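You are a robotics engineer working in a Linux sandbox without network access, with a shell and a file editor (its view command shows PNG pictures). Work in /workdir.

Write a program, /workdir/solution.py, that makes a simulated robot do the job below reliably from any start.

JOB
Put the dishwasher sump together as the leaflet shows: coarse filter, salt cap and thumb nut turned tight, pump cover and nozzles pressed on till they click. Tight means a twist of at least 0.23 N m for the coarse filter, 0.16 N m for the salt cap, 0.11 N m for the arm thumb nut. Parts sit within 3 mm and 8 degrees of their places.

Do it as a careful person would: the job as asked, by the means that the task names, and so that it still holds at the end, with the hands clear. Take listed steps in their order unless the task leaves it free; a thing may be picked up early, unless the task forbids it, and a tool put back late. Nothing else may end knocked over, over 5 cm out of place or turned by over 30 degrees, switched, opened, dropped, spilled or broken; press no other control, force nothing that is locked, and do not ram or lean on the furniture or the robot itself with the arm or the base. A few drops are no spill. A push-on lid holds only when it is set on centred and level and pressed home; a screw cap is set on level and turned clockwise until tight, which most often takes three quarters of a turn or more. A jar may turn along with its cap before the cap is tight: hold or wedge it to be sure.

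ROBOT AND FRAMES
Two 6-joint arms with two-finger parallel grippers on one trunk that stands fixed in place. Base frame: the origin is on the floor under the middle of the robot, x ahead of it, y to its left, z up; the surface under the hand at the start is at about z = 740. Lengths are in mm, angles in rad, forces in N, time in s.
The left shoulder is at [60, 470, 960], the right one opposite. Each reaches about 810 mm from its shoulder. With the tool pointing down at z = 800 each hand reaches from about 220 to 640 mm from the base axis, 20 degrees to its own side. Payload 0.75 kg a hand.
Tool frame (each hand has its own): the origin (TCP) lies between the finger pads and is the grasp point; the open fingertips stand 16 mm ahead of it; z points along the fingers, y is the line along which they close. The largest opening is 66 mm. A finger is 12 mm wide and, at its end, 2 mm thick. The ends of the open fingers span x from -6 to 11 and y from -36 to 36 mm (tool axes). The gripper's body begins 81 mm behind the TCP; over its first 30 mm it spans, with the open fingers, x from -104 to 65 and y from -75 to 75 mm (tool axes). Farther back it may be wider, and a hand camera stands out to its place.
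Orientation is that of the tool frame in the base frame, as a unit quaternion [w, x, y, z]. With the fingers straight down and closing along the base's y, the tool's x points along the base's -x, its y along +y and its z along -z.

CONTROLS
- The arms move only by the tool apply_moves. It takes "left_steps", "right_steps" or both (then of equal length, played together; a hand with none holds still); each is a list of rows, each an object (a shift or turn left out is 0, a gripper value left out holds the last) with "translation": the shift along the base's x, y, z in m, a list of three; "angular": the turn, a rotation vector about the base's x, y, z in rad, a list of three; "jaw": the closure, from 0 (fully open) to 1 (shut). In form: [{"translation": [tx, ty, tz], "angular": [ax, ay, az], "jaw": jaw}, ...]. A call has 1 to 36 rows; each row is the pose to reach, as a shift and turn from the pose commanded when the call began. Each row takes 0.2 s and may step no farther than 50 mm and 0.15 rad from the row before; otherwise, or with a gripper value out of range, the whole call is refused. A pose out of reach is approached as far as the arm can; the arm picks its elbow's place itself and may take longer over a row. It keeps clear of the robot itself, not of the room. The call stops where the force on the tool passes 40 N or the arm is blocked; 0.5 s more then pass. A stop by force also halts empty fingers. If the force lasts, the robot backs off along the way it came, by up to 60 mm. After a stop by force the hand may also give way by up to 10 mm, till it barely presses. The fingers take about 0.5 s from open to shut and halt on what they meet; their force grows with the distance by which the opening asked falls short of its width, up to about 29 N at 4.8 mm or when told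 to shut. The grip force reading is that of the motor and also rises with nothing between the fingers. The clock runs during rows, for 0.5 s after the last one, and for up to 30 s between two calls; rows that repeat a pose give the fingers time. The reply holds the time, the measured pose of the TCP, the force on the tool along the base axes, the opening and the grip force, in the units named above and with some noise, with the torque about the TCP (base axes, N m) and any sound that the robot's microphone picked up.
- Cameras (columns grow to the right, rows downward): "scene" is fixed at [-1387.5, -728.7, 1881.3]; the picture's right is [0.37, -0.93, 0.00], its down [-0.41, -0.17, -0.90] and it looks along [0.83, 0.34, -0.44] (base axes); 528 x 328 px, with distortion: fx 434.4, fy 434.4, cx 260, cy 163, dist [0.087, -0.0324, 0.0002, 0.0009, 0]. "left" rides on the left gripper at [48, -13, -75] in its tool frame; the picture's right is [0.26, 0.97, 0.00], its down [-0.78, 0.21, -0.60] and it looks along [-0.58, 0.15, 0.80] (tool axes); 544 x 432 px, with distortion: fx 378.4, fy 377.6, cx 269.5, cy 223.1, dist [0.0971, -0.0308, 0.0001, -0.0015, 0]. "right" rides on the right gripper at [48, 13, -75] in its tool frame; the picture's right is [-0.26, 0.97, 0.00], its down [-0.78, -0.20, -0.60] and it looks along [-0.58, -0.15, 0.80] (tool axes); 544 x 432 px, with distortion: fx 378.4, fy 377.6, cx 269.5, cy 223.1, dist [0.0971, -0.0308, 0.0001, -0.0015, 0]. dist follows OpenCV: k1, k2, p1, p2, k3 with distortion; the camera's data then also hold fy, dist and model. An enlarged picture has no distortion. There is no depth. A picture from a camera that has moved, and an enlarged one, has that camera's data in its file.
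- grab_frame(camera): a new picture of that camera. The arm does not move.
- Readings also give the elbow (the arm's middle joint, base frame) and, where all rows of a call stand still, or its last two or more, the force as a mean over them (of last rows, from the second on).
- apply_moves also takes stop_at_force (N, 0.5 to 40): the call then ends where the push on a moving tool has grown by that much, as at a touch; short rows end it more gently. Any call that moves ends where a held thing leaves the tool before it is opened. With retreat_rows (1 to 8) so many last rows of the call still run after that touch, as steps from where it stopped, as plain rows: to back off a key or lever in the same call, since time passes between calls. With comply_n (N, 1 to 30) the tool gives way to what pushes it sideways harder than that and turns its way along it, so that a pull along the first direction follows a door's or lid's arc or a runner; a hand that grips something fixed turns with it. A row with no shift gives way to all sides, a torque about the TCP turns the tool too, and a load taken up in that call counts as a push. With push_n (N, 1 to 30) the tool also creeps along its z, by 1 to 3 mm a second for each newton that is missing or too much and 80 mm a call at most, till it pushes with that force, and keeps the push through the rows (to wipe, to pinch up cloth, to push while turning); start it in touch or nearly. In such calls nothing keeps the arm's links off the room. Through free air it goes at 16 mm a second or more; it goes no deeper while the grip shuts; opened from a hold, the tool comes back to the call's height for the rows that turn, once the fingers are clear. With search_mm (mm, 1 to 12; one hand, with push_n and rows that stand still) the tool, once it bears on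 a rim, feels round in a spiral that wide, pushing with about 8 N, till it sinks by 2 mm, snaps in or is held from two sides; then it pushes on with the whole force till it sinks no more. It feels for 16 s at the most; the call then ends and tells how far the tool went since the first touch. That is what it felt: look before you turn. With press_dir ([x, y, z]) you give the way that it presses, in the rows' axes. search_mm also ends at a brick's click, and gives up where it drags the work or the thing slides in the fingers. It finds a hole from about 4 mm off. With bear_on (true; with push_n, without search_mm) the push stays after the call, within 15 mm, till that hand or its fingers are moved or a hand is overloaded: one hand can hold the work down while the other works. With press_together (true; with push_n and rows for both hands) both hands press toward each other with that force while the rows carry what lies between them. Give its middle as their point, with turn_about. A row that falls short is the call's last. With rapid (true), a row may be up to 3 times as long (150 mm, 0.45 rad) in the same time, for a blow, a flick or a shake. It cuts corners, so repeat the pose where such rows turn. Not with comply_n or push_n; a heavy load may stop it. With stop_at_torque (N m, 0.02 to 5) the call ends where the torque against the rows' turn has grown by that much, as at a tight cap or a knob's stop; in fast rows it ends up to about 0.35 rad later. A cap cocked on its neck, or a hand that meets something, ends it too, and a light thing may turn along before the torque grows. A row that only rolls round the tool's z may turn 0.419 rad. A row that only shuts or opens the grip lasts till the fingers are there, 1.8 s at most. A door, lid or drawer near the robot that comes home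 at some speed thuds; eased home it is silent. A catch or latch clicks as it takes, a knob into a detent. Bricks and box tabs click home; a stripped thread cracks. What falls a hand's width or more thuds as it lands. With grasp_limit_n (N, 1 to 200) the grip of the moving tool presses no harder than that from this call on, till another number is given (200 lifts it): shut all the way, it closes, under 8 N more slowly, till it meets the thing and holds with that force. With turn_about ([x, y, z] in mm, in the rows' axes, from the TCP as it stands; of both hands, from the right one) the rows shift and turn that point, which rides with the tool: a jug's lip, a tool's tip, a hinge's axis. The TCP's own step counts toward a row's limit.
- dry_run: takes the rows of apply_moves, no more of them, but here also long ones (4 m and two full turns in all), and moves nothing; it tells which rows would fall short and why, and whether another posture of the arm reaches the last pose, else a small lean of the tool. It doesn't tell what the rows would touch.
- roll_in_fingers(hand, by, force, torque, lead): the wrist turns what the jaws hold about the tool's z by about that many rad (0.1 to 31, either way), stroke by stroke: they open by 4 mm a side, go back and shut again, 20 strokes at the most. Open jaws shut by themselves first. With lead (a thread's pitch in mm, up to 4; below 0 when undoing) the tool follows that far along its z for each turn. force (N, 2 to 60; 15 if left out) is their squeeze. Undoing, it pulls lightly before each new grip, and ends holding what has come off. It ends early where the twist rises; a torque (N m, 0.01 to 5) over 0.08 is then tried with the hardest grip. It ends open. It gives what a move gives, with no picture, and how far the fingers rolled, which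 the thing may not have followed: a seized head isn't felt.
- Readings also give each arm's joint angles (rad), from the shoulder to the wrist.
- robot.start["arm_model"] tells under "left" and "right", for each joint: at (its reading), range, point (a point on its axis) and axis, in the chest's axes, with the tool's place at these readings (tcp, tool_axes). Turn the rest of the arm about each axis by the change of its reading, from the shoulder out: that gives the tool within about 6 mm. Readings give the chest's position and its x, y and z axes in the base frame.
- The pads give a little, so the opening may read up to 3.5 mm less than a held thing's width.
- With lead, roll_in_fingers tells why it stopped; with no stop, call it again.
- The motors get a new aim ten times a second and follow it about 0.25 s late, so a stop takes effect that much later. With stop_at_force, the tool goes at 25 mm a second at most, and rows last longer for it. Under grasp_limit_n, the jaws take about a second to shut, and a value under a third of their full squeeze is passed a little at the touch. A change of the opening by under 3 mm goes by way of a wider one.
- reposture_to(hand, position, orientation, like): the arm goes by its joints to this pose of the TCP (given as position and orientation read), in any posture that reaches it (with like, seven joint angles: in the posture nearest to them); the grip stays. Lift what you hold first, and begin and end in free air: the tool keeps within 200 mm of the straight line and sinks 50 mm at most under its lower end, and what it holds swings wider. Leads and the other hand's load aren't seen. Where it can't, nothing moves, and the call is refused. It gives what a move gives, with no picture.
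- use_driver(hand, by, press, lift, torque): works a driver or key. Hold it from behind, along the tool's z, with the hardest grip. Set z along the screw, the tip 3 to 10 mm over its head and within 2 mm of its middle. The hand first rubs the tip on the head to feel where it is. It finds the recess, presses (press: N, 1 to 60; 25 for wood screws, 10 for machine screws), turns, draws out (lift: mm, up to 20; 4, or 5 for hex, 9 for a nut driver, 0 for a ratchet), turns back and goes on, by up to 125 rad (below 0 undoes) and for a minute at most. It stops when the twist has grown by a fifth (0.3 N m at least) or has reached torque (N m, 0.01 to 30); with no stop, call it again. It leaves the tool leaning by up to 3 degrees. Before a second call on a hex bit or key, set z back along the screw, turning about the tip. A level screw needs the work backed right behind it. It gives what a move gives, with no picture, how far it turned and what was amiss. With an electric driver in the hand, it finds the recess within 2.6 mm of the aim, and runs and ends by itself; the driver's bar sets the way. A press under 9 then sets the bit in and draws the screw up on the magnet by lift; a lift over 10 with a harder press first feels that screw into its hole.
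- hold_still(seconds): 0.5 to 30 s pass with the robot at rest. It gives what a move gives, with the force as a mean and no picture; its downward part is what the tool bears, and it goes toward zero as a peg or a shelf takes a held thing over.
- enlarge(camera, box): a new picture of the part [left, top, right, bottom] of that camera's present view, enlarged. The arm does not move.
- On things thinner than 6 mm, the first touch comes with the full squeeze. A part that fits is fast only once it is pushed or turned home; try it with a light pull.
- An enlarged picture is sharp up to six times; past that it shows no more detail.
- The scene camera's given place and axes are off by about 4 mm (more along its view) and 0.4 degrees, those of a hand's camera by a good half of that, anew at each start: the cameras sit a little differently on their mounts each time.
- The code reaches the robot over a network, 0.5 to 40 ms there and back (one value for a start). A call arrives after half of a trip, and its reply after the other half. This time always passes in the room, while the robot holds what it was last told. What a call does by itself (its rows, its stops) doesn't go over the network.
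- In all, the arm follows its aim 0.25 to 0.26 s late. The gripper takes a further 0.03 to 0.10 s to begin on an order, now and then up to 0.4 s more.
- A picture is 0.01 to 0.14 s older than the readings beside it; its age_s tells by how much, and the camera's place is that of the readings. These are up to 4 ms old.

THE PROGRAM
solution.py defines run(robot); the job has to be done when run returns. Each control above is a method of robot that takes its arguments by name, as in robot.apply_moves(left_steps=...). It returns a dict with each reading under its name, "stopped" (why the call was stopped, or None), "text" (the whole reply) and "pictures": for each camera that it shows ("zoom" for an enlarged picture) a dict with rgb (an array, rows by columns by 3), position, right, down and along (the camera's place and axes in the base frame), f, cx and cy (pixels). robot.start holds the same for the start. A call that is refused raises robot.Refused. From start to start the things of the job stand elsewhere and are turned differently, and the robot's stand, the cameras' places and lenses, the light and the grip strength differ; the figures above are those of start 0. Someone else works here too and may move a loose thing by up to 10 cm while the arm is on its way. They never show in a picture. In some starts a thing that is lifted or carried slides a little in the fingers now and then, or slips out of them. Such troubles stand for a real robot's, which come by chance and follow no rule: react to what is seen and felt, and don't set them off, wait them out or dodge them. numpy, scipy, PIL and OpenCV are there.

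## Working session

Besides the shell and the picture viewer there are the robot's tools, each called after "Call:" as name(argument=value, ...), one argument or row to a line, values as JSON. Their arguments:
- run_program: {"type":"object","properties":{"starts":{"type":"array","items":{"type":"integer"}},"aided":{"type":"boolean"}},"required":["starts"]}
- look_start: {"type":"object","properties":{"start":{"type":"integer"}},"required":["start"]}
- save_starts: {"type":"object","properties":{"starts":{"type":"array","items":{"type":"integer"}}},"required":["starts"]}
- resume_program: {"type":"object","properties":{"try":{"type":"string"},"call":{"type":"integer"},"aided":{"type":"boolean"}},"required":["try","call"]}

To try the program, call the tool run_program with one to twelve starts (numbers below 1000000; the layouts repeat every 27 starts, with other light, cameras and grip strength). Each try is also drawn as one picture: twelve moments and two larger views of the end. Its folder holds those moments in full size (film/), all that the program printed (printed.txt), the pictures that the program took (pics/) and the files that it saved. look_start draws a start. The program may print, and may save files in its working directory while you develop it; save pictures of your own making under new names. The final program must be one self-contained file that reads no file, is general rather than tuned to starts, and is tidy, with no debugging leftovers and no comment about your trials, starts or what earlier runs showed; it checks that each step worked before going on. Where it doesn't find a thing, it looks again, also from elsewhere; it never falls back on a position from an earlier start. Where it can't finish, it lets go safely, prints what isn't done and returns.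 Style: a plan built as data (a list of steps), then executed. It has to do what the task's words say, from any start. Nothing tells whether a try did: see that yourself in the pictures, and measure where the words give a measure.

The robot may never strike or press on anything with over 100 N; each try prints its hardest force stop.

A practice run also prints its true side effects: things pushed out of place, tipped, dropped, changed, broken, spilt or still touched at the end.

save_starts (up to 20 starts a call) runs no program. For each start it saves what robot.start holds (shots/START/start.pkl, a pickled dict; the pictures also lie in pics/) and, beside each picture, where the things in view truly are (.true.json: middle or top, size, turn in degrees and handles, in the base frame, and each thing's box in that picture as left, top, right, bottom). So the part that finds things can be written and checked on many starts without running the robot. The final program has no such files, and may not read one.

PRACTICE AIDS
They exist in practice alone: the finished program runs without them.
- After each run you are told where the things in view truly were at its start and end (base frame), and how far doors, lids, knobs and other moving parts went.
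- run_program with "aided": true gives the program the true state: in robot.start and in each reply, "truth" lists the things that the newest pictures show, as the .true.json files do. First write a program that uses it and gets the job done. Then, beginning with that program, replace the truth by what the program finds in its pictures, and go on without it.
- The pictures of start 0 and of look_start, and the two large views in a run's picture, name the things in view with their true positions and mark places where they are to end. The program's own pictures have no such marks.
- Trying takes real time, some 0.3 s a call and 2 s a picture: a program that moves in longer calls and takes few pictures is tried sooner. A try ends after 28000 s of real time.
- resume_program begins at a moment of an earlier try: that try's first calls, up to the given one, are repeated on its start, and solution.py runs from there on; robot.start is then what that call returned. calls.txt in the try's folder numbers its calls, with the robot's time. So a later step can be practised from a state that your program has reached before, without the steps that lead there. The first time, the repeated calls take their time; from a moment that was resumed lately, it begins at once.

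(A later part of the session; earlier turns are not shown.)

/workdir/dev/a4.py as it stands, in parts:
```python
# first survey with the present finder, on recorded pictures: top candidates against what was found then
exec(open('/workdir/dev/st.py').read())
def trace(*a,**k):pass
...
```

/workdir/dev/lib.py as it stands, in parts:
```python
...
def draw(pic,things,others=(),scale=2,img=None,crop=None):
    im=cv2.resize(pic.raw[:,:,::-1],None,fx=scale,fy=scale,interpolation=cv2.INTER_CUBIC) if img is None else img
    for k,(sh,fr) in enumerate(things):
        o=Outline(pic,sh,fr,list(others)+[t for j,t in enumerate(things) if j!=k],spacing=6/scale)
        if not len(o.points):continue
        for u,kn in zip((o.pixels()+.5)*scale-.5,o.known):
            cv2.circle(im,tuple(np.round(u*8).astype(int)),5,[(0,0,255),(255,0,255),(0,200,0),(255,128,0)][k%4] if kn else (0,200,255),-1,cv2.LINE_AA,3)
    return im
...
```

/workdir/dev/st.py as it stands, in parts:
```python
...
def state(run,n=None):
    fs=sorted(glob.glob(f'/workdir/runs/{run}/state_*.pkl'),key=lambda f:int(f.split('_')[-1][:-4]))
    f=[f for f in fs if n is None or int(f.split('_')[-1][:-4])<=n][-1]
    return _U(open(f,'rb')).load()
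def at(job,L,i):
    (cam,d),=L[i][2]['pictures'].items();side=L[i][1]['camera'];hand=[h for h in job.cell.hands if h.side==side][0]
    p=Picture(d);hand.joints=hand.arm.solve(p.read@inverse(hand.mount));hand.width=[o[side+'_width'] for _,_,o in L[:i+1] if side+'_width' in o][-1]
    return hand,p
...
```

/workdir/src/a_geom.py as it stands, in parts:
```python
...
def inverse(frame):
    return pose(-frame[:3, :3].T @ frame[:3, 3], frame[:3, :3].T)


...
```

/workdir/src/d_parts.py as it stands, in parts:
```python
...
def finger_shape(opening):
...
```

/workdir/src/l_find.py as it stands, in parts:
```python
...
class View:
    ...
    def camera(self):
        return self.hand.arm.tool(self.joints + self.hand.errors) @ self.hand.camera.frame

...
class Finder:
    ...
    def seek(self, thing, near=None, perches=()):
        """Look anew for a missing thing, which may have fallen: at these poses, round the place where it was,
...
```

```bash
cd /workdir && sed -n 60,178p src/j_route.py; sed -n 1,123p src/i_work.py
```

```text
def free_spots(room, shape, hands, period):
    """Free places for a part on the table, the roomiest and nearest to the hands first."""
    yaws = np.arange(0, period if shape.radius > LARGE else 0.1, math.pi / 6)
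    found, chosen = [], []
    for x, y, yaw in itertools.product(range(295, 650, 15), range(-330, 331, 15), yaws):
        spot = pose((x, y, TABLE), yaw=yaw)
        gap = room.gap(shape, spot)
        if gap > 9:
            stretch = max(math.dist((x, y), hand.arm.shoulder[:2]) for hand in hands)
            found.append((min(gap, 45) - 0.2 * max(0, stretch - 570), spot))
    for _, spot in sorted(found, key=lambda item: -item[0]):
        if len(chosen) < 4 + 3 * len(yaws) and all(
                np.linalg.norm(twist_of(inverse(other) @ spot) / (45, 45, 1, 1, 1, 0.4)) > 1 for other in chosen):
            chosen.append(spot)
    return chosen


class Router:
    """Finds the best way to carry a part to its seat: at one go, or by spots on the table where it is taken anew.
    Merits are 0 at best."""

    CHANGE = 7.0

    def __init__(self, hands, room, grip):
        self.hands, self.room, self.grip = hands, room, grip

    def margin(self, hand, joints, way):
        return self.room.hand_clearance(hand, joints, hand_points(hand.side, self.grip.opening(way)), lift=2.0)

    def rate(self, hand, frame, way, tilt, hover):
        """How well a hand can come down from that much higher to its grip on a part at this pose."""
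        tool = frame @ self.grip.tool(way, tilt)
        joints = hand.solve(tool)
        above = hand.solve(shifted(tool, hover * UP)) if hand.arm.allows(joints) else joints
        if not hand.arm.allows(above):
            return -math.inf
        margin, elbow = self.margin(hand, joints, way), min(joints[2], above[2])
        return (min(margin - 14, 0) - 3 * max(0, 5 - margin) - 0.8 * abs(joints[5]) - 2 * abs(joints[3])
                - 150 * tool[2, 1] ** 2 - 16 * max(0, 0.85 - elbow)
                - sum(12 for failed in hand.shunned if abs(joints - failed).max() < 0.35))

    def ratings(self, frame, hover=25, tilt_cost=2):
        """For each hand, the rating of each tilt and way with the part at this pose."""
        return {hand: np.array([[self.rate(hand, frame, way, tilt, hover) - tilt_cost * tilt * (1 + tilt)
                                 for way in self.grip.ways] for tilt in self.grip.tilts]) - self.grip.cost
                for hand in self.hands}

    def seat_ratings(self, seat, entry):
        return self.ratings(seat, entry + 22, 10)

    @staticmethod
    def best(ratings):
        return max(table.max() for table in ratings.values())

    def takers(self, frame):
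        """The ratings of a part at this pose, by this router and, where they are poor, by those of the spare grips."""
        here = self.ratings(frame)
        spares = [Router(self.hands, self.room, grip) for grip in self.grip.spares(frame) if self.best(here) < EASY]
        return {self: here, **{router: router.ratings(frame) for router in spares}}

    def ease(self, frame):
        """How well a part at this pose can be taken."""
        return max(map(self.best, self.takers(frame).values()))

    def leg(self, here, there):
        ways, legs = np.array(self.grip.ways), []
        yaws = ways - ways[:, None]
        fits = abs(wrap(yaws, self.grip.period)) < 1e-6
        for hand in self.hands:
            merits = np.where(fits, here[hand][:, :, None] + there[hand][:, None], -np.inf)
            tilt, first, second = np.unravel_index(merits.argmax(), merits.shape)
            legs.append(Leg(merits.max(), hand, self.grip, self.grip.tilts[tilt], ways[first], yaws[first, second]))
        return max(legs, key=MERIT)

    def joined(self, here, spot, between, onward):
        """The leg to a spot, with the merit and the spots of the whole route that goes on with the onward leg."""
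        leg = self.leg(here, between)
        return replace(leg, merit=leg.merit + onward.merit - self.CHANGE, spots=(spot, *onward.spots))

    def first_leg(self, thing, there, direct=True):
        """The first leg of the best route to a seat that is rated so; its merit is that of the whole route."""
        takers = self.takers(thing.pose())
        best = self.leg(takers[self], there)
        if not direct:
            best = replace(best, merit=-math.inf)
        if max(map(self.best, takers.values())) + self.best(there) - self.CHANGE > best.merit:
            spots = free_spots(self.room, thing.shape, self.hands, max(router.grip.period for router in takers))
            if lying(thing.pose()):
                attitude = thing.shape.attitude(LEANS.get(thing.name, 0))
                spots += [spot @ pose(yaw=yaw) @ attitude for spot in spots[:3] for yaw in ALL_ROUND[::6]]
            stops = [(spot, between := self.ratings(spot), self.leg(between, there)) for spot in spots]
            for spot, between, last in stops:
                onward = max(last, *(self.joined(between, *stop) for stop in stops), key=MERIT)
                for router, here in takers.items():
                    leg = router.joined(here, spot, between if router is self else router.ratings(spot), onward)
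                    best = max(best, leg, key=MERIT)
        return best

    def stroke_length(self, hand, axis, tool):
        """How far (rad) a hand at this pose can turn clockwise round an upright axis."""
        for angle in np.arange(0.05, 5, 0.1):
            joints = hand.solve(axis @ pose(yaw=-angle) @ inverse(axis) @ tool)
            if not hand.arm.allows(joints) or joints[2] < 0.62 or self.margin(hand, joints, 0) < 4:
                break
        return max(0.0, angle - 0.1)

    def best_stroke(self, frame):
        """The hand, tilt and way from which a part at this pose can be turned farthest."""
        legs = []
        for hand, ratings in self.ratings(frame, 22, 0).items():
            for tilt, row in zip(self.grip.tilts, ratings):
                good = row > -17
                for k in np.flatnonzero(good & ~np.roll(good, -1)):
                    way = self.grip.ways[k]
                    length = self.stroke_length(hand, frame, frame @ self.grip.tool(way, tilt))
                    legs.append(Leg(math.log(min(length, 3) + 1e-3) - 1.5 * tilt, hand, self.grip, tilt, way, -length))
        return max(legs, key=MERIT, default=None)

# ---------------------------------------------------------------- moving about the table

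class Cell:
    """The robot at its table."""

    def __init__(self, robot):
        self.robot, self.world = robot, World()
        self.eyes = Eyes(self.world)
        self.hands = [Hand(robot, self.world, side) for side in ("left", "right")]
        self.fixed = np.full(Room.SIZE, TABLE - 1, np.float32)

    def solids(self, *without):
        without = (*without, *(hand.held for hand in self.hands))
        return [(thing.shape, thing.pose()) for thing in self.eyes.things if thing not in without]

    def room(self, *without):
        return Room(self.fixed, self.solids(*without))

    @staticmethod
    def cloud(hand):
        """The points of a hand and of what it holds."""
        points, shares = hand_points(hand.side, round(max(hand.width, hand.opening)))
        if hand.held:
            load = carry(hand.held.frame, hand.held.shape.skeleton)
            points, shares = np.vstack([points, load]), np.r_[shares, np.ones(len(load))]
        return points, np.maximum(shares, 0.7)

    @staticmethod
    def raised(hand, joints, height):
        """The joints for the same tool at that height, drawn toward the shoulder where it doesn't reach."""
        tool = hand.arm.tool(joints + hand.errors)
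        inward = unit((hand.arm.shoulder - tool[:3, 3]) * (1, 1, 0))
        for back in range(0, 200, 3):
            lifted = hand.solve(shifted(tool, max(0, height - tool[2, 3]) * UP + back * inward))
            if hand.arm.allows(lifted) or not back and height <= tool[2, 3]:
                return lifted
        return joints

    def rise(self, hand, height):
        start = hand.pose()[2, 3]
        steps = np.linspace(0, height, int(height / 9) + 2)[1:]
        self.check(hand, hand.follow([self.raised(hand, hand.joints, start + step) for step in steps]))

    @staticmethod
    def check(hand, stopped):
        if hand.robbed:
            raise Lost(hand.held)
        if stopped:
            raise Trouble(f"the {hand.side} arm was stopped: {stopped}")

    def travel(self, hand, tool, rest=3):
        """Park the other hand, then go to a pose."""
        other = self.hands[hand is self.hands[0]]
        self.park(other)
        self.go(hand, tool, rest)

    def go(self, hand, tool, rest):
        """Go up as far as needed, over, and down to a pose."""
        room, cloud, goal = self.room(), self.cloud(hand), hand.solve(tool)
        if not np.isfinite(goal).all():
            raise Trouble(f"the {hand.side} hand doesn't reach")
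        heights = hand.pose()[2, 3], tool[2, 3]
        for level in np.arange(min(heights), max(*heights, 1000) + 20, 15):
            first, last = self.raised(hand, hand.joints, level), self.raised(hand, goal, level)
            over = np.linspace(first, last, int(max(abs(last - first) / (0.03, 0.04, 0.05, 0.1, 0.1, 0.15))) + 2)
            if all(room.hand_clearance(hand, joints, cloud) >= 15 for joints in over):
                break
        up = [self.raised(hand, hand.joints, height) for height in np.arange(level, heights[0] + 1, -28)[::-1]]
        down = [self.raised(hand, goal, height) for height in np.arange(level, heights[1] + 1, -28)]
        stopped = hand.follow([*up, *down, goal], rest)
        trace("travel", hand=hand, level=level, tool=tool)
        self.check(hand, stopped)

    def park(self, hand):
        tool = pose((330, math.copysign(420, hand.arm.shoulder[1]), 1080), DOWN)
        if math.dist(hand.pose()[:3, 3], tool[:3, 3]) > 50:
            self.go(hand, tool, rest=0)

    def vantage(self, hand, target, distance, azimuth, tilt=0.0):
        """A clear pose, as near as can be to the given one, from which the camera sees a point above the fingers."""
        room, cloud = self.room(), self.cloud(hand)
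        radial = math.atan2(*(target - hand.arm.shoulder)[1::-1])
        azimuth = radial if azimuth is None else azimuth
        options = itertools.product((0, 30, 60, 100, 150, 220), (0, 0.3, 0.6, 1), np.arange(-0.3, 1.0, 0.1))
        for farther, swing, lean in sorted(options, key=lambda o: o[0] / 150 + o[1] + abs(o[2] - tilt)):
            axes = turn(UP * (azimuth + swing * wrap(radial - azimuth))) @ turn((0, -lean, 0)) @ DOWN
            eye = pose(axes=axes) @ hand.camera.frame
            tool = pose(target - carry(eye, (distance + farther) * unit(np.array([0, -0.28, 1]))), axes)
            if hand.reaches(tool) and room.hand_clearance(hand, hand.solve(tool), cloud) >= 15:
                return tool
        raise Trouble(f"the {hand.side} hand has no place to look from")

    def overlook(self, hand, eye, target):
        """A clear pose with the camera at this place, or nearer to the shoulder, and the target above the fingers."""
        room, cloud = self.room(), self.cloud(hand)
        sight = turn((math.atan(0.2), 0, 0))
        for back in range(0, 300, 15):
            place = eye + back * unit((hand.arm.shoulder - eye) * (1, 1, 0))
            along = unit(target - place)
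            right = unit(np.cross(along, (0, 1, 0)))
            options = []
            for roll in np.radians(np.arange(0, 360, 15)):
                axes = np.c_[right, np.cross(along, right), along] @ turn(UP * roll) @ sight.T
                tool = pose(place, axes) @ inverse(hand.camera.frame)
                joints = hand.solve(tool)
                if hand.arm.allows(joints) and abs(joints[3]) < 1.3 and room.hand_clearance(hand, joints, cloud) >= 15:
                    options.append((abs(joints[5]) + 2 * abs(joints[3]), tool))
            if options:
                return min(options, key=lambda option: option[0])[1]
        raise Trouble(f"the {hand.side} hand has no place to look from")

    def nearest(self, thing):
        return min(self.hands, key=lambda hand: math.dist(hand.arm.shoulder, thing.pose()[:3, 3]))

    def view(self, hand, thing, azimuth=None, tilt=0.0):
        """Go where a thing is seen from near by."""
        distance = np.clip(3 * thing.shape.radius, 135, 230)
        self.travel(hand, self.vantage(hand, carry(thing.pose(), thing.shape.middle), distance, azimuth, tilt))

    def inspect(self, hand, thing, slack, azimuth=None, tilt=0.0):
        self.view(hand, thing, azimuth, tilt)
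        return self.eyes.sight(hand, self.eyes.zoom(hand, thing), thing, slack)
```

```bash
cd /workdir && cat > dev/s1.py <<'E'
import cv2, numpy as np, glob, json, pickle
def load(run, n):
    return cv2.imread(sorted(glob.glob(f'/workdir/runs/{run}/pics/{n:03d}_*.png'))[0])
ims = [load('044_start515', n) for n in (140, 147, 195)]
for run, calls in (('041_start340', (128,)), ('041_start330', (103,)), ('041_start325', (105,))):
    log = pickle.load(open(f'/workdir/runs/{run}/log.pkl', 'rb')); f = open(f'/workdir/runs/{run}/shots.bin', 'rb')
    for c in calls:
        p = list(log[c][2]['pictures'].values())[0]; f.seek(p['at'][0]); im = cv2.imdecode(np.frombuffer(f.read(p['at'][1]), np.uint8), -1)[:, :, ::-1].copy()
        cv2.putText(im, run, (3, 18), 0, .6, (0, 255, 255), 2); ims.append(im)
ims = [np.clip(255 * (cv2.resize(i, (544, 432)) / 255.) ** 0.6, 0, 255).astype(np.uint8) for i in ims]
cv2.imwrite('/workdir/m.png', np.vstack([np.hstack(ims[:3]), np.hstack(ims[3:])]))
E
python3 dev/s1.py
```

```text
(no output)
```

View /workdir/m.png

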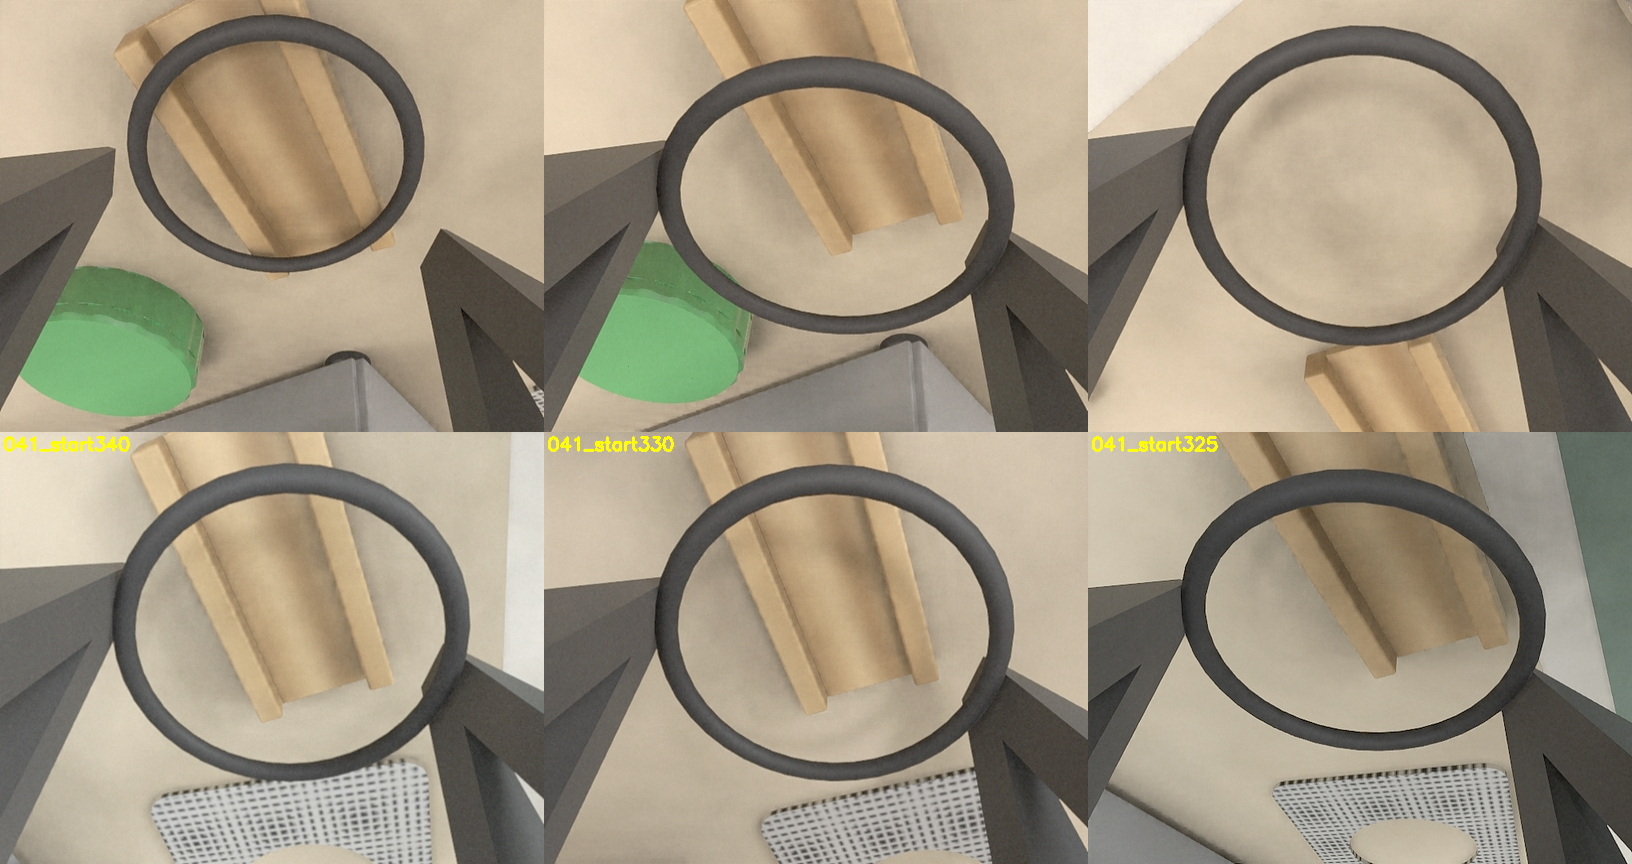

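```bash
cd /workdir && cat src/g_eyes.py; grep -n "def finger\|def hand_points\|FINGER" -A12 src/d_parts.py src/h_room.py | head -90; cat dev/show.py; cat dev/st.py | head -30
```

```text
# ---------------------------------------------------------------- measuring things in the hands' pictures

TABLE = 740.0
NUDGED = np.array([2.5, 2.5, 0, 0, 0, 0.03])                # how far a thing on the table may have moved unseen
SLID = np.array([1.5, 1.5, 1.5, 0.05, 0.05, 0.05])          # the same for one in the fingers, or just let go of
SPUN = np.array([0.2, 0.2, 0.1, 0.005, 0.005, 0.08])        # and for the spray arm on its spindle
DIPPED = np.array([0.5, 0.5, 0.5, 0.02, 0.02, 0.03])        # and for that arm while a nozzle bears on it
EXACT = np.array([0.2, 0.2, 0.3, 0.003, 0.003, 0.02])


class Trouble(Exception):
    """Something did not work."""


class Lost(Trouble):
    """A thing is not where it was thought to be."""

    def __init__(self, thing, words="is not where it was"):
        super().__init__(f"the {thing.name} {words}")
        self.thing = thing


class Eyes:
    """Keeps the things seen so far and measures them anew."""

    def __init__(self, world):
        self.world, self.things = world, []
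        self.table = Thing(world, "table", None, pose((0, 0, TABLE)), [0, 0, 0.5, 0, 0, 0])

    def named(self, name):
        return [thing for thing in self.things if thing.name == name]

    def forget(self, thing):
        self.things = [other for other in self.things if other is not thing]

    @staticmethod
    def fingers(hand):
        """The shapes of a hand's own fingers, with their poses in its camera."""
        return [(shape(hand.width), inverse(hand.camera.frame)) for shape in (finger_shape, knuckle_shape)]

    def scenery(self, hand, shape, frame, but=None):
        """The fingers and the things that may hide a shape or lie behind it, with their poses in the camera."""
        found, view = self.fingers(hand), inverse(hand.camera.pose())
        middle = carry(frame, shape.middle)
        for thing in self.things:
            there = view @ thing.pose()
            centres = np.array([middle, carry(there, thing.shape.middle)])
            radii = np.array([shape.radius, thing.shape.radius])
            sizes = np.arcsin(np.minimum(radii / np.linalg.norm(centres, axis=1), 1))
            if thing is not but and math.acos(min(1.0, unit(centres[0]) @ unit(centres[1]))) < sizes.sum():
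                found.append((thing.shape, there))
        return found

    @staticmethod
    def floor(picture, shape, frame):
        """The covariance of a fit's twists that no number of edges takes away, since the shapes are not exact."""
        middle = carry(frame, shape.middle)
        distance = np.linalg.norm(middle)
        blur = 0.04 + 0.2 * distance / picture.focal[0]
        way = frame[:3, :3].T @ middle / distance
        floor = np.diag(np.square([blur] * 3 + [2 * blur / shape.radius + 0.012 * (shape.radius < 70)] * 3))
        floor[:3, :3] += np.outer(way, way) * (2 * blur * distance / shape.radius) ** 2
        return adjoint(pose(shape.middle)) @ floor @ adjoint(pose(shape.middle)).T

    def measure(self, hand, picture, thing, slack=np.zeros(6)):
        """Fit a thing in a picture. It may have moved by the slack (six twists) since it was last known."""
        frame, slopes = self.world.between(hand.camera, thing)
        doubt = slopes @ self.world.doubt @ slopes.T + np.diag(np.square(slack))
        doubt += self.floor(picture, thing.shape, frame)
        return fit_shape(picture, thing.shape, frame, doubt, self.scenery(hand, thing.shape, frame, thing))

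    def accept(self, hand, picture, thing, fit, slack):
        """Take a fit in. The thing counts as moved where the fit is not to be explained otherwise."""
        soften = np.linalg.inv(np.eye(6) + fit.weight @ self.floor(picture, thing.shape, fit.frame))
        weight, pull = soften @ fit.weight, soften @ fit.pull
        expected, slopes = self.world.between(hand.camera, thing)
        doubt, urge = slopes @ self.world.doubt @ slopes.T, weight @ twist_of(inverse(expected) @ fit.frame) + pull
        still, moved = (urge @ spread @ np.linalg.solve(np.eye(6) + weight @ spread, urge)
                        for spread in (doubt, doubt + np.diag(np.square(slack))))
        thing.loosen(np.multiply(slack, 1 if moved - still > 10 else 0.03))
        self.world.learn(hand.camera, thing, fit.frame, weight, pull)

    def sight(self, hand, picture, thing, slack=np.zeros(6), enough=0.42):
        """Measure a thing and take that in, if enough of its edges are there. Tell whether they are;
        None if too little of it is in view to tell."""
        fit = self.measure(hand, picture, thing, slack)
        seen = fit.share >= enough and fit.count >= 12
        if seen:
            self.accept(hand, picture, thing, fit, slack)
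        trace("sight", hand=hand, picture=picture, thing=thing, fit=fit, seen=seen, surprise=0)
        return seen or (None if fit.count < max(40, 0.8 * thing.shape.radius) else False)

    def sight_mount(self, hand, picture, base):
        """Measure what a part goes on, and what that sits on in turn. Tell whether it is seen."""
        if base.parent is self.table:
            return self.sight(hand, picture, base, NUDGED)
        self.sight(hand, picture, base.parent, NUDGED)
        return self.sight(hand, picture, base, SPUN, 0.6) or self.sight_spun(hand, picture, base)

    def sight_turned(self, hand, picture, thing, pivot, angles, slack):
        """Measure a thing that may have turned by any of these angles about the z axis of a pivot in its parent."""
        start, options = thing.frame, []
        for angle in sorted(np.radians(angles), key=abs):
            thing.frame = pivot @ pose(yaw=angle) @ inverse(pivot) @ start
            fit = self.measure(hand, picture, thing, slack)
            options.append((fit.share - 0.02 * abs(angle) - 3 / (fit.count + 1), thing.frame))
            if options[-1][0] > 0.7:
                break
        merit, frame = max(options, key=lambda option: option[0])
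        thing.frame = start
        if merit < 0.48:
            return False
        thing.put(thing.parent, frame, slack)
        return self.sight(hand, picture, thing)

    def sight_spun(self, hand, picture, thing):
        return self.sight_turned(hand, picture, thing, thing.frame, range(-90, 90, 9), SPUN)

    def peg_offset(self, hand, arm, seat):
        """How far the held nozzle is from a seat on the spray arm, which spins and dips under it, and what share
        of the arm's edges bear that out."""
        picture, level = hand.look(), arm.frame
        x, y, _ = (inverse(arm.pose()) @ hand.held.pose())[:3, 3]
        arm.frame = level @ pose(yaw=math.atan(y / x)) @ pose(axes=turn((0, math.copysign(0.055, x), 0)))
        fit = self.measure(hand, picture, arm, DIPPED)
        arm.frame = level
        trace("sight", hand=hand, picture=picture, thing=arm, fit=fit, seen=None, surprise=0)
        return (inverse(hand.camera.frame @ fit.frame) @ hand.held.frame)[:3, 3] - seat, fit.share

    def zoom(self, hand, thing, margin=1.5):
        """An enlarged picture of a thing, or the whole view if its middle is not in it."""
        whole = hand.whole
        middle = carry(inverse(hand.camera.pose()) @ thing.pose(), thing.shape.middle)
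        if middle[2] < 20 or not whole.holds(whole.project(middle)):
            return hand.look()
        reach = margin * thing.shape.radius * whole.focal[0] / middle[2]
        half = np.clip(reach, 45, whole.size[1] / 2) * whole.size / whole.size[1]
        centre = np.clip(whole.project(middle), half, whole.size - half)
        return hand.look([int(round(value)) for value in (*(centre - half), *(centre + half))])

    def sight_fingers(self, hand, picture):
        """The dark fingers against what lies behind them tell how the camera sits on its mount."""
        shape, knuckles = finger_shape(hand.width), knuckle_shape(hand.width)
        prior, slopes = self.world.between(hand.camera, hand)
        frame, stiffness = prior, np.linalg.inv(slopes @ self.world.doubt @ slopes.T)
        for reach in (22, 14, 8, 5, 3):
            outline = Outline(picture, shape, frame, [(knuckles, frame)])
            outline.select(~outline.known)
            inside = cast_all([(shape, frame)], picture.rays(outline.pixels() + outline.normals))[2] >= 0
            outline.change = np.where(inside[:, None], -1.0, 1.0) * np.ones(3)
            outline.known = np.ones(len(inside), bool)
            fit = outline.adjust(reach, prior, stiffness)
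            frame = fit.frame
        trace("fingers", hand=hand, picture=picture, fit=fit)
        if fit.share > 0.5:
            soften = np.linalg.inv(np.eye(6) + fit.weight @ np.diag(np.square([0.2, 0.15, 0.3, 0.003, 0.003, 0.003])))
            self.world.learn(hand.camera, hand, fit.frame, soften @ fit.weight, soften @ fit.pull)
src/d_parts.py:63:def finger_shape(opening):
src/d_parts.py-64-    shape = Shape()
src/d_parts.py-65-    for side in (-1, 1):
src/d_parts.py-66-        tip = [(x, side * (opening / 2 + y), 15.65) for x in (-1.64, 8.39) for y in (0, 1.8)]
src/d_parts.py-67-        root = [(x, side * (opening / 2 + y), -42) for x in (-21.7, 19.95) for y in (5.5, 27.1)]
src/d_parts.py-68-        shape.block(tip + root, (45, 45, 45))
src/d_parts.py-69-    return shape
src/d_parts.py-70-
src/d_parts.py-71-
src/d_parts.py-72-def knuckle_shape(opening):
src/d_parts.py-73-    shape, profile = Shape(), ((17, -36), (26, -46), (28, -56), (22, -72), (-30, -72), (-30, -45))
src/d_parts.py-74-    for side in (-1, 1):
src/d_parts.py-75-        shape.block([(x, side * (opening / 2 + y), z) for x, z in profile for y in (6, 27)], (45, 45, 45))
--
src/h_room.py:10:def hand_points(side, opening):
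src/h_room.py-11-    """Points all over a hand (tool frame), and what share of a margin each needs."""
src/h_room.py-12-    points, aside = [], -13 if side == "left" else 13
src/h_room.py-13-    for share in (0, 0.06, 0.14, 0.25, 0.4, 0.6, 0.8, 1):
src/h_room.py-14-        xs, ys = (-2.5 - 19.5 * share, 3.4, 9 + 12 * share), (5.5 * share, 2.3 + 25 * share)
src/h_room.py-15-        for x, y, sign in itertools.product(xs, ys, (-1, 1)):
src/h_room.py-16-            points.append((x, sign * (opening / 2 + y), 16 - 58 * share))
src/h_room.py-17-    for sign in (-1, 1):
src/h_room.py-18-        points.extend(box_points((-28, 32), (opening / 2 + 3, opening / 2 + 28), (-62, -50), 16) * (1, sign, 1))
src/h_room.py-19-    points = np.vstack([points, box_points((-25, 25), (-75, 75), (-94, -81)),
src/h_room.py-20-                        box_points((30, 66), (aside - 20, aside + 20), (-95, -70), 19),
src/h_room.py-21-                        box_points((-104, -25), (-23, 23), (-125, -90), 18),
src/h_room.py-22-                        box_points((-35, 35), (-45, 45), (-190, -110), 31)])
exec(open('/workdir/dev/lib.py').read())
L=pickle.load(open(sys.argv[1]+'/log.pkl','rb'))
Z=[o for o in L if 'P' in o]
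ims=[]
for k,o in enumerate(Z):
    im=np.ascontiguousarray(list(o['pictures'].values())[0]['rgb'][::-1,::-1,::-1]);cv2.putText(im,str(k),(5,30),0,1,(0,0,255),2);ims.append(im)
tile(ims,int(sys.argv[2]),sc=float(sys.argv[3]))
exec(open('/workdir/dev/lib.py').read())
class Rob:
    class Refused(Exception):pass
class _U(pickle.Unpickler):
    def persistent_load(s,k): return Rob() if k=='robot' else globals()[k]
Lost.__init__=lambda s,t:None
def deg(t): return np.asarray(t)*[1,1,1,57.3,57.3,57.3]
def state(run,n=None):
    fs=sorted(glob.glob(f'/workdir/runs/{run}/state_*.pkl'),key=lambda f:int(f.split('_')[-1][:-4]))
    f=[f for f in fs if n is None or int(f.split('_')[-1][:-4])<=n][-1]
    return _U(open(f,'rb')).load()
def at(job,L,i):
    (cam,d),=L[i][2]['pictures'].items();side=L[i][1]['camera'];hand=[h for h in job.cell.hands if h.side==side][0]
    p=Picture(d);hand.joints=hand.arm.solve(p.read@inverse(hand.mount));hand.width=[o[side+'_width'] for _,_,o in L[:i+1] if side+'_width' in o][-1]
    return hand,p
def show(job,hand,p,thing,frame=None,scale=1.5):
    fr=job.cell.world.between(hand.camera,thing)[0] if frame is None else frame
    return draw(p,[(thing.shape,fr)],job.eyes.scenery(hand,thing.shape,fr,thing),scale=scale)
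```

```bash
cd /workdir && cat dev/lib.py | head -50; cat > dev/s2.py <<'E'
exec(open('/workdir/dev/st.py').read())
ims = []
for run, n, calls in (('041_start340', 116, (121, 128, 145)), ('041_start330', 103, (96, 103, 106)), ('041_start325', 105, (98, 105, 108))):
    log = pickle.load(open(f'/workdir/runs/{run}/log.pkl', 'rb')); f = open(f'/workdir/runs/{run}/shots.bin', 'rb')
    job, k = state(run, n)
    for c in calls:
        while not log[c][2]['pictures'] or 'camera' not in log[c][1]: c += 1
        p = list(log[c][2]['pictures'].values())[0]; f.seek(p['at'][0]); p['rgb'] = cv2.imdecode(np.frombuffer(f.read(p['at'][1]), np.uint8), -1)
        hand, pic = at(job, log, c)
        im = draw(pic, [(finger_shape(hand.width), inverse(hand.camera.frame))], scale=1.0)
        im = np.clip(255 * (cv2.resize(im, (544, 432)) / 255.) ** 0.6, 0, 255).astype(np.uint8)
        cv2.putText(im, f'{run} {c} w {hand.width}', (3, 18), 0, .6, (0, 0, 255), 2); ims.append(im[:380])
cv2.imwrite('/workdir/m.png', np.vstack([np.hstack(ims[i:i+3]) for i in (0, 3, 6)]))
E
python3 dev/s2.py
```

```text
import sys,pickle,json,glob,os,time
for f in sorted(glob.glob('/workdir/src/[a-w]_*.py')):
    exec(compile(open(f).read(),f,'exec'))
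np.set_printoptions(suppress=True,linewidth=200,precision=2)
def draw(pic,things,others=(),scale=2,img=None,crop=None):
    im=cv2.resize(pic.raw[:,:,::-1],None,fx=scale,fy=scale,interpolation=cv2.INTER_CUBIC) if img is None else img
    for k,(sh,fr) in enumerate(things):
        o=Outline(pic,sh,fr,list(others)+[t for j,t in enumerate(things) if j!=k],spacing=6/scale)
        if not len(o.points):continue
        for u,kn in zip((o.pixels()+.5)*scale-.5,o.known):
            cv2.circle(im,tuple(np.round(u*8).astype(int)),5,[(0,0,255),(255,0,255),(0,200,0),(255,128,0)][k%4] if kn else (0,200,255),-1,cv2.LINE_AA,3)
    return im
def tile(ims,cols,out='/workdir/m.png',sc=1):
    ims=[cv2.resize(i,None,fx=sc,fy=sc,interpolation=cv2.INTER_AREA) if sc!=1 else i for i in ims]
    H=max(i.shape[0] for i in ims);W=max(i.shape[1] for i in ims)
    M=np.zeros((H*-(-len(ims)//cols),W*cols,3),np.uint8)
    for k,i in enumerate(ims):M[k//cols*H:k//cols*H+i.shape[0],k%cols*W:k%cols*W+i.shape[1]]=i
    cv2.imwrite(out,M)
def bundle(make,par,free,pics,frames,others=None,reaches=(10,8,6,4,3,3),spread=(30,30,30,.2,.2,.2),psig=3.0,verbose=True):
    """joint fit of shape parameters and one pose per picture"""
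    par=dict(par);frames=list(frames);n=len(free)
    for reach in reaches:
        sh=make(**par);shs=[make(**{**par,k:par[k]+1e-3}) for k in free];data=[]
        for j,(p,F) in enumerate(zip(pics,frames)):
            o=Outline(p,sh,F,others[j] if others else ());eye=inverse(F)[:3,3];base=o.pixels();J=[]
            full=len(sh.edges(eye,o.step)[0])
            for s2 in shs:
                P=s2.edges(eye,o.step)[0]
                if len(P)!=full: J.append(np.zeros(len(base)));continue
                d=((p.project(carry(F,P[o.index]))-base)*o.normals).sum(1)/1e-3
                d[np.abs(d)>200]=0;J.append(d)
            data.append((np.array(J).T.reshape(len(base),n),o.slopes(),*o.crossings(reach)))
        x=np.zeros(n+6*len(pics))
        for slack in np.geomspace(reach*.7,max(.8,reach/5),6):
            H=np.diag(np.r_[np.full(n,1/psig**2),np.tile(1/np.square(spread),len(pics))]);g=np.zeros(len(x));res=[]
            for j,(A,B,st,of) in enumerate(data):
                idx=np.r_[np.arange(n),n+6*j+np.arange(6)];J=np.c_[A,B]
                f,m=match(st,of,J@x[idx],slack)
                H[np.ix_(idx,idx)]+=J.T@(J*m[:,None]);g[idx]+=J.T@(m*f)
                res.append(np.mean((np.abs(f-J@x[idx])<1.2)&(m>.12)))
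            x=np.linalg.solve(H,g)
        for i,k in enumerate(free):par[k]+=x[i]
        frames=[F@nudge(x[n+6*j:n+6*j+6]) for j,F in enumerate(frames)]
    sd=np.sqrt(np.diag(np.linalg.inv(H)))
    if verbose:
        print('share',np.round(res,2));print(', '.join(f'{k}={par[k]:.2f}({sd[i]:.2f})' for i,k in enumerate(free)))
    return par,frames

def match(strength, offsets, expected, slack):
    """For each edge the likeliest crossing near the expected offset: its offset and its weight."""
```

View /workdir/m.png

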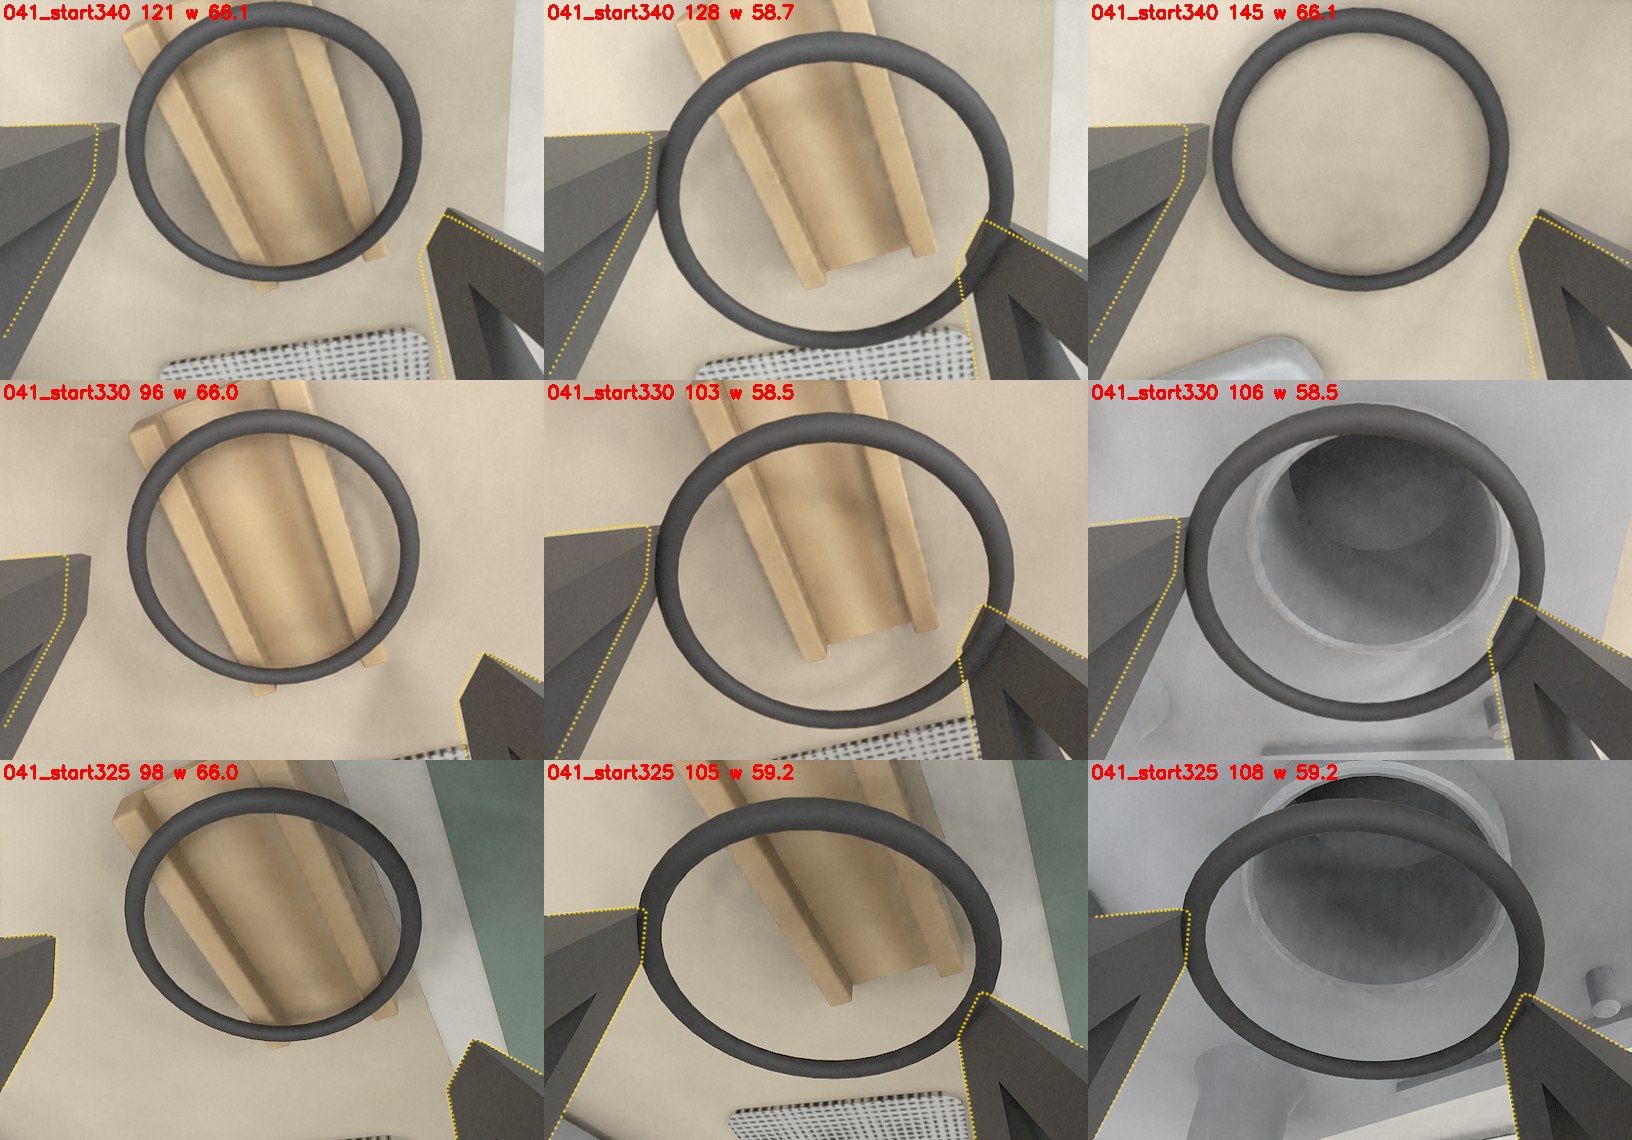

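```bash
cd /workdir && grep -n "sight_fingers" src/*.py; sed -n 150,260p src/l_find.py; for f in runs/041*/trace.txt; do echo $f $(grep "fingers left" $f | awk '{print $4}') "|" $(grep "fingers right" $f | awk '{print $4}'); done
```

```text
src/g_eyes.py:142:    def sight_fingers(self, hand, picture):
src/l_find.py:190:            self.eyes.sight_fingers(hand, hand.whole)
        period, step = (2 * math.pi, 0.2) if lean else (look.period, 0.05 if shape.radius > 100 else 0.1)
        for yaw in np.arange(0, period, step):
            score = sum(correlate(edges, carry(pose(yaw=yaw), points[here]), carry(pose(yaw=yaw), ways[here]))
                        for (edges, _), here in bands) / len(points)
            turns[score > best], best = yaw, np.maximum(best, score)
        for cell in np.argwhere((best == cv2.dilate(best, np.ones((7, 7)))) & (best > 0.08)):
            frame = pose((*(Room.CORNER + Room.CELL * cell), TABLE), yaw=turns[tuple(cell)])
            if 225 < frame[0, 3] < 830 and abs(frame[1, 3]) < 490:
                inner = np.array(Room.cells(carry(frame, points + 1.8 * ways)))
                seen = np.vstack([colours[tuple(inner[:, here])] for (_, colours), here in bands])
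                gap = colour_gap(np.median(seen.astype(float), 0), look.colour) if self.gains else 0
                found.append((best[tuple(cell)] * math.exp(-gap * gap / 5), frame @ attitude))
        return sorted(found, key=lambda match: -match[0])

    def rims(self):
        """The middle, radius and height of each level circle that is seen."""
        heights, radii = np.arange(0, 135, 3), np.arange(8, 33, 2)
        circle = np.array([heading(angle) for angle in np.radians(np.arange(0, 360, 3))])
        best, sizes = np.zeros((2, len(heights), *Room.SIZE), np.uint8)
        for k, height in enumerate(heights):
            edges = self.layer(height)[0]
            scores = np.array([correlate(edges, radius * circle, circle) for radius in radii]) / len(circle)
            best[k], sizes[k] = 250 * scores.max(0).clip(0, 1), radii[scores.argmax(0)]
        peaks = np.argwhere((best == maximum_filter(best, (7, 9, 9))) & (best > 130))
        return [(Room.CORNER + Room.CELL * np.array([i, j]), int(sizes[k, i, j]), heights[k]) for k, i, j in peaks]


class Finder:
    """Looks over the table, and finds the sump, the parts and what else stands there."""

    def __init__(self, cell, names):
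        self.cell, self.eyes, self.gains, self.obstacles, self.field = cell, cell.eyes, {}, [], None
        self.all = [Thing(cell.world, name, self.eyes.table, np.eye(4), np.zeros(6)) for name in names]
        self.rest = Thing(cell.world, "seal rest", self.eyes.table, np.eye(4), np.zeros(6))
        self.sump, = (thing for thing in self.all if thing.name == "sump")

    def survey(self):
        """Look over the whole table. Until its other things are known, the hands keep high over all of it."""
        self.cell.fixed[:] = TABLE + 125
        for hand in self.cell.hands:
            self.eyes.sight_fingers(hand, hand.whole)
        views = self.overview()
        self.calibrate(views)
        self.balance(views)
        self.find_all(Chart(views, gains=self.gains))
        for view in views:
            view.blank(self.cell.solids())
        self.obstacles = self.foreign(Chart(views, doubt=1.2).rims())
        points = np.vstack([carry(frame, shape.skeleton)[:, :2] for shape, frame in self.cell.solids()])
        self.field = points.min(0) - (0, 15), points.max(0) + 15
        trace("obstacles", found=self.obstacles)
        self.map_obstacles()

    def overview(self, near=None, count=None):
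        """Pictures from all outlooks, or from so many that look nearest to a place."""
        stands = [(hand, np.multiply(eye, (1, side, 1)), np.multiply((*target, TABLE), (1, side, 1)))
                  for hand, side in zip(self.cell.hands, (1, -1)) for eye, target in OUTLOOKS]
        order, views = range(len(stands)), []
        if count:
            order = sorted(sorted(order, key=lambda k: math.dist(stands[k][2][:2], near[:2]))[:count])
        for hand, eye, target in (stands[k] for k in order):
            self.cell.travel(hand, self.cell.overlook(hand, eye, target), 2)
            views.append(View(hand, hand.look()))
            trace("view", view=views[-1])
        return views

    def foreign(self, rims):
        """The rims that stand clear of the job's things, and so are neither these nor their shadows."""
        points = np.vstack([carry(frame, [shape.middle, *shape.relief[::7]]) for shape, frame in self.cell.solids()])
        return [rim for rim in rims if np.linalg.norm(points[:, :2] - rim[0], axis=1).min() > 12]

    def map_obstacles(self, kept=np.zeros((0, 3))):
        """Put a post over each rim that is no part of the job. Only the field that the job's things stood in counts
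        as free table, but for some points that are kept clear."""
        places = np.moveaxis(np.indices(Room.SIZE), 0, -1) * Room.CELL + Room.CORNER
        self.cell.fixed[:] = TABLE - ((places > self.field[0]) & (places < self.field[1])).all(2)
        self.cell.fixed[Room.cells(kept)] = TABLE
        for middle, radius, height in self.obstacles:
            inside = np.linalg.norm(places - middle, axis=2) < max(radius + 5, 24)
            self.cell.fixed[inside] = np.maximum(self.cell.fixed[inside], TABLE + max(height + 6, 40))

    def stand(self, thing, frame, spread):
        """Count a thing as resting at this pose: on the table, or in some way on the sump."""
        level = pose(carry(frame, thing.shape.middle))
        aloft = carry(frame, thing.shape.skeleton)[:, 2].min() > TABLE + 20
        loose = (5, 0.15, 0.15) if aloft else (0.3, 0.02, 0.02) if lying(frame) else (0.05, 0.001, 0.001)
        thing.put(self.eyes.table, inverse(self.eyes.table.frame) @ frame,
                  [spread, spread, *loose, spread / min(75, 1.5 * thing.shape.radius)], inverse(frame) @ level)
        self.eyes.forget(thing)
        self.eyes.things.append(thing)
        return thing

    def find_all(self, chart):
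        for thing in self.all:
            if thing not in self.eyes.things:
                self.find(thing, self.candidates(thing, chart, [0], LOOKS[thing.name].heights)[:5], 0.5)

    def candidates(self, thing, chart, leans, heights):
        """Scores and poses at which a thing may rest, clear of the others, at these leans and heights; best first."""
        room, found = Room(np.full(Room.SIZE, TABLE, np.float32), self.cell.solids(self.rest)), []
        for lean, height in itertools.product(leans, heights):
            attitude = thing.shape.attitude(lean)
            core = carry(inverse(attitude), 0.6 * thing.shape.crests(attitude)[0])
            for score, frame in chart.matches(thing.name, lean, height):
                gaps = TABLE + height - room.grown[0][Room.cells(carry(frame, core))]
                near = self.field is None or (abs(frame[:2, 3] - np.clip(frame[:2, 3], *self.field)) < 110).all()
                if near and np.mean(gaps < -1.5) < 0.3 < np.mean(gaps < 24):
                    found.append((score, frame))
        return sorted(found, key=lambda match: -match[0])

    def find(self, thing, candidates, enough):
runs/041_start325/trace.txt 0.99 | 0.96
runs/041_start328/trace.txt 0.95 | 0.95
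runs/041_start330/trace.txt 0.87 | 0.99
runs/041_start332/trace.txt 0.95 | 0.93
runs/041_start333/trace.txt 0.87 | 0.97
runs/041_start335/trace.txt 0.97 | 0.96
runs/041_start336/trace.txt 0.97 | 0.99
runs/041_start338/trace.txt 0.98 | 0.98
runs/041_start340/trace.txt 0.54 | 1.00
runs/041_start342/trace.txt 0.94 | 0.96
runs/041_start347/trace.txt 0.96 | 0.97
runs/041_start371/trace.txt 1.00 | 1.00
```

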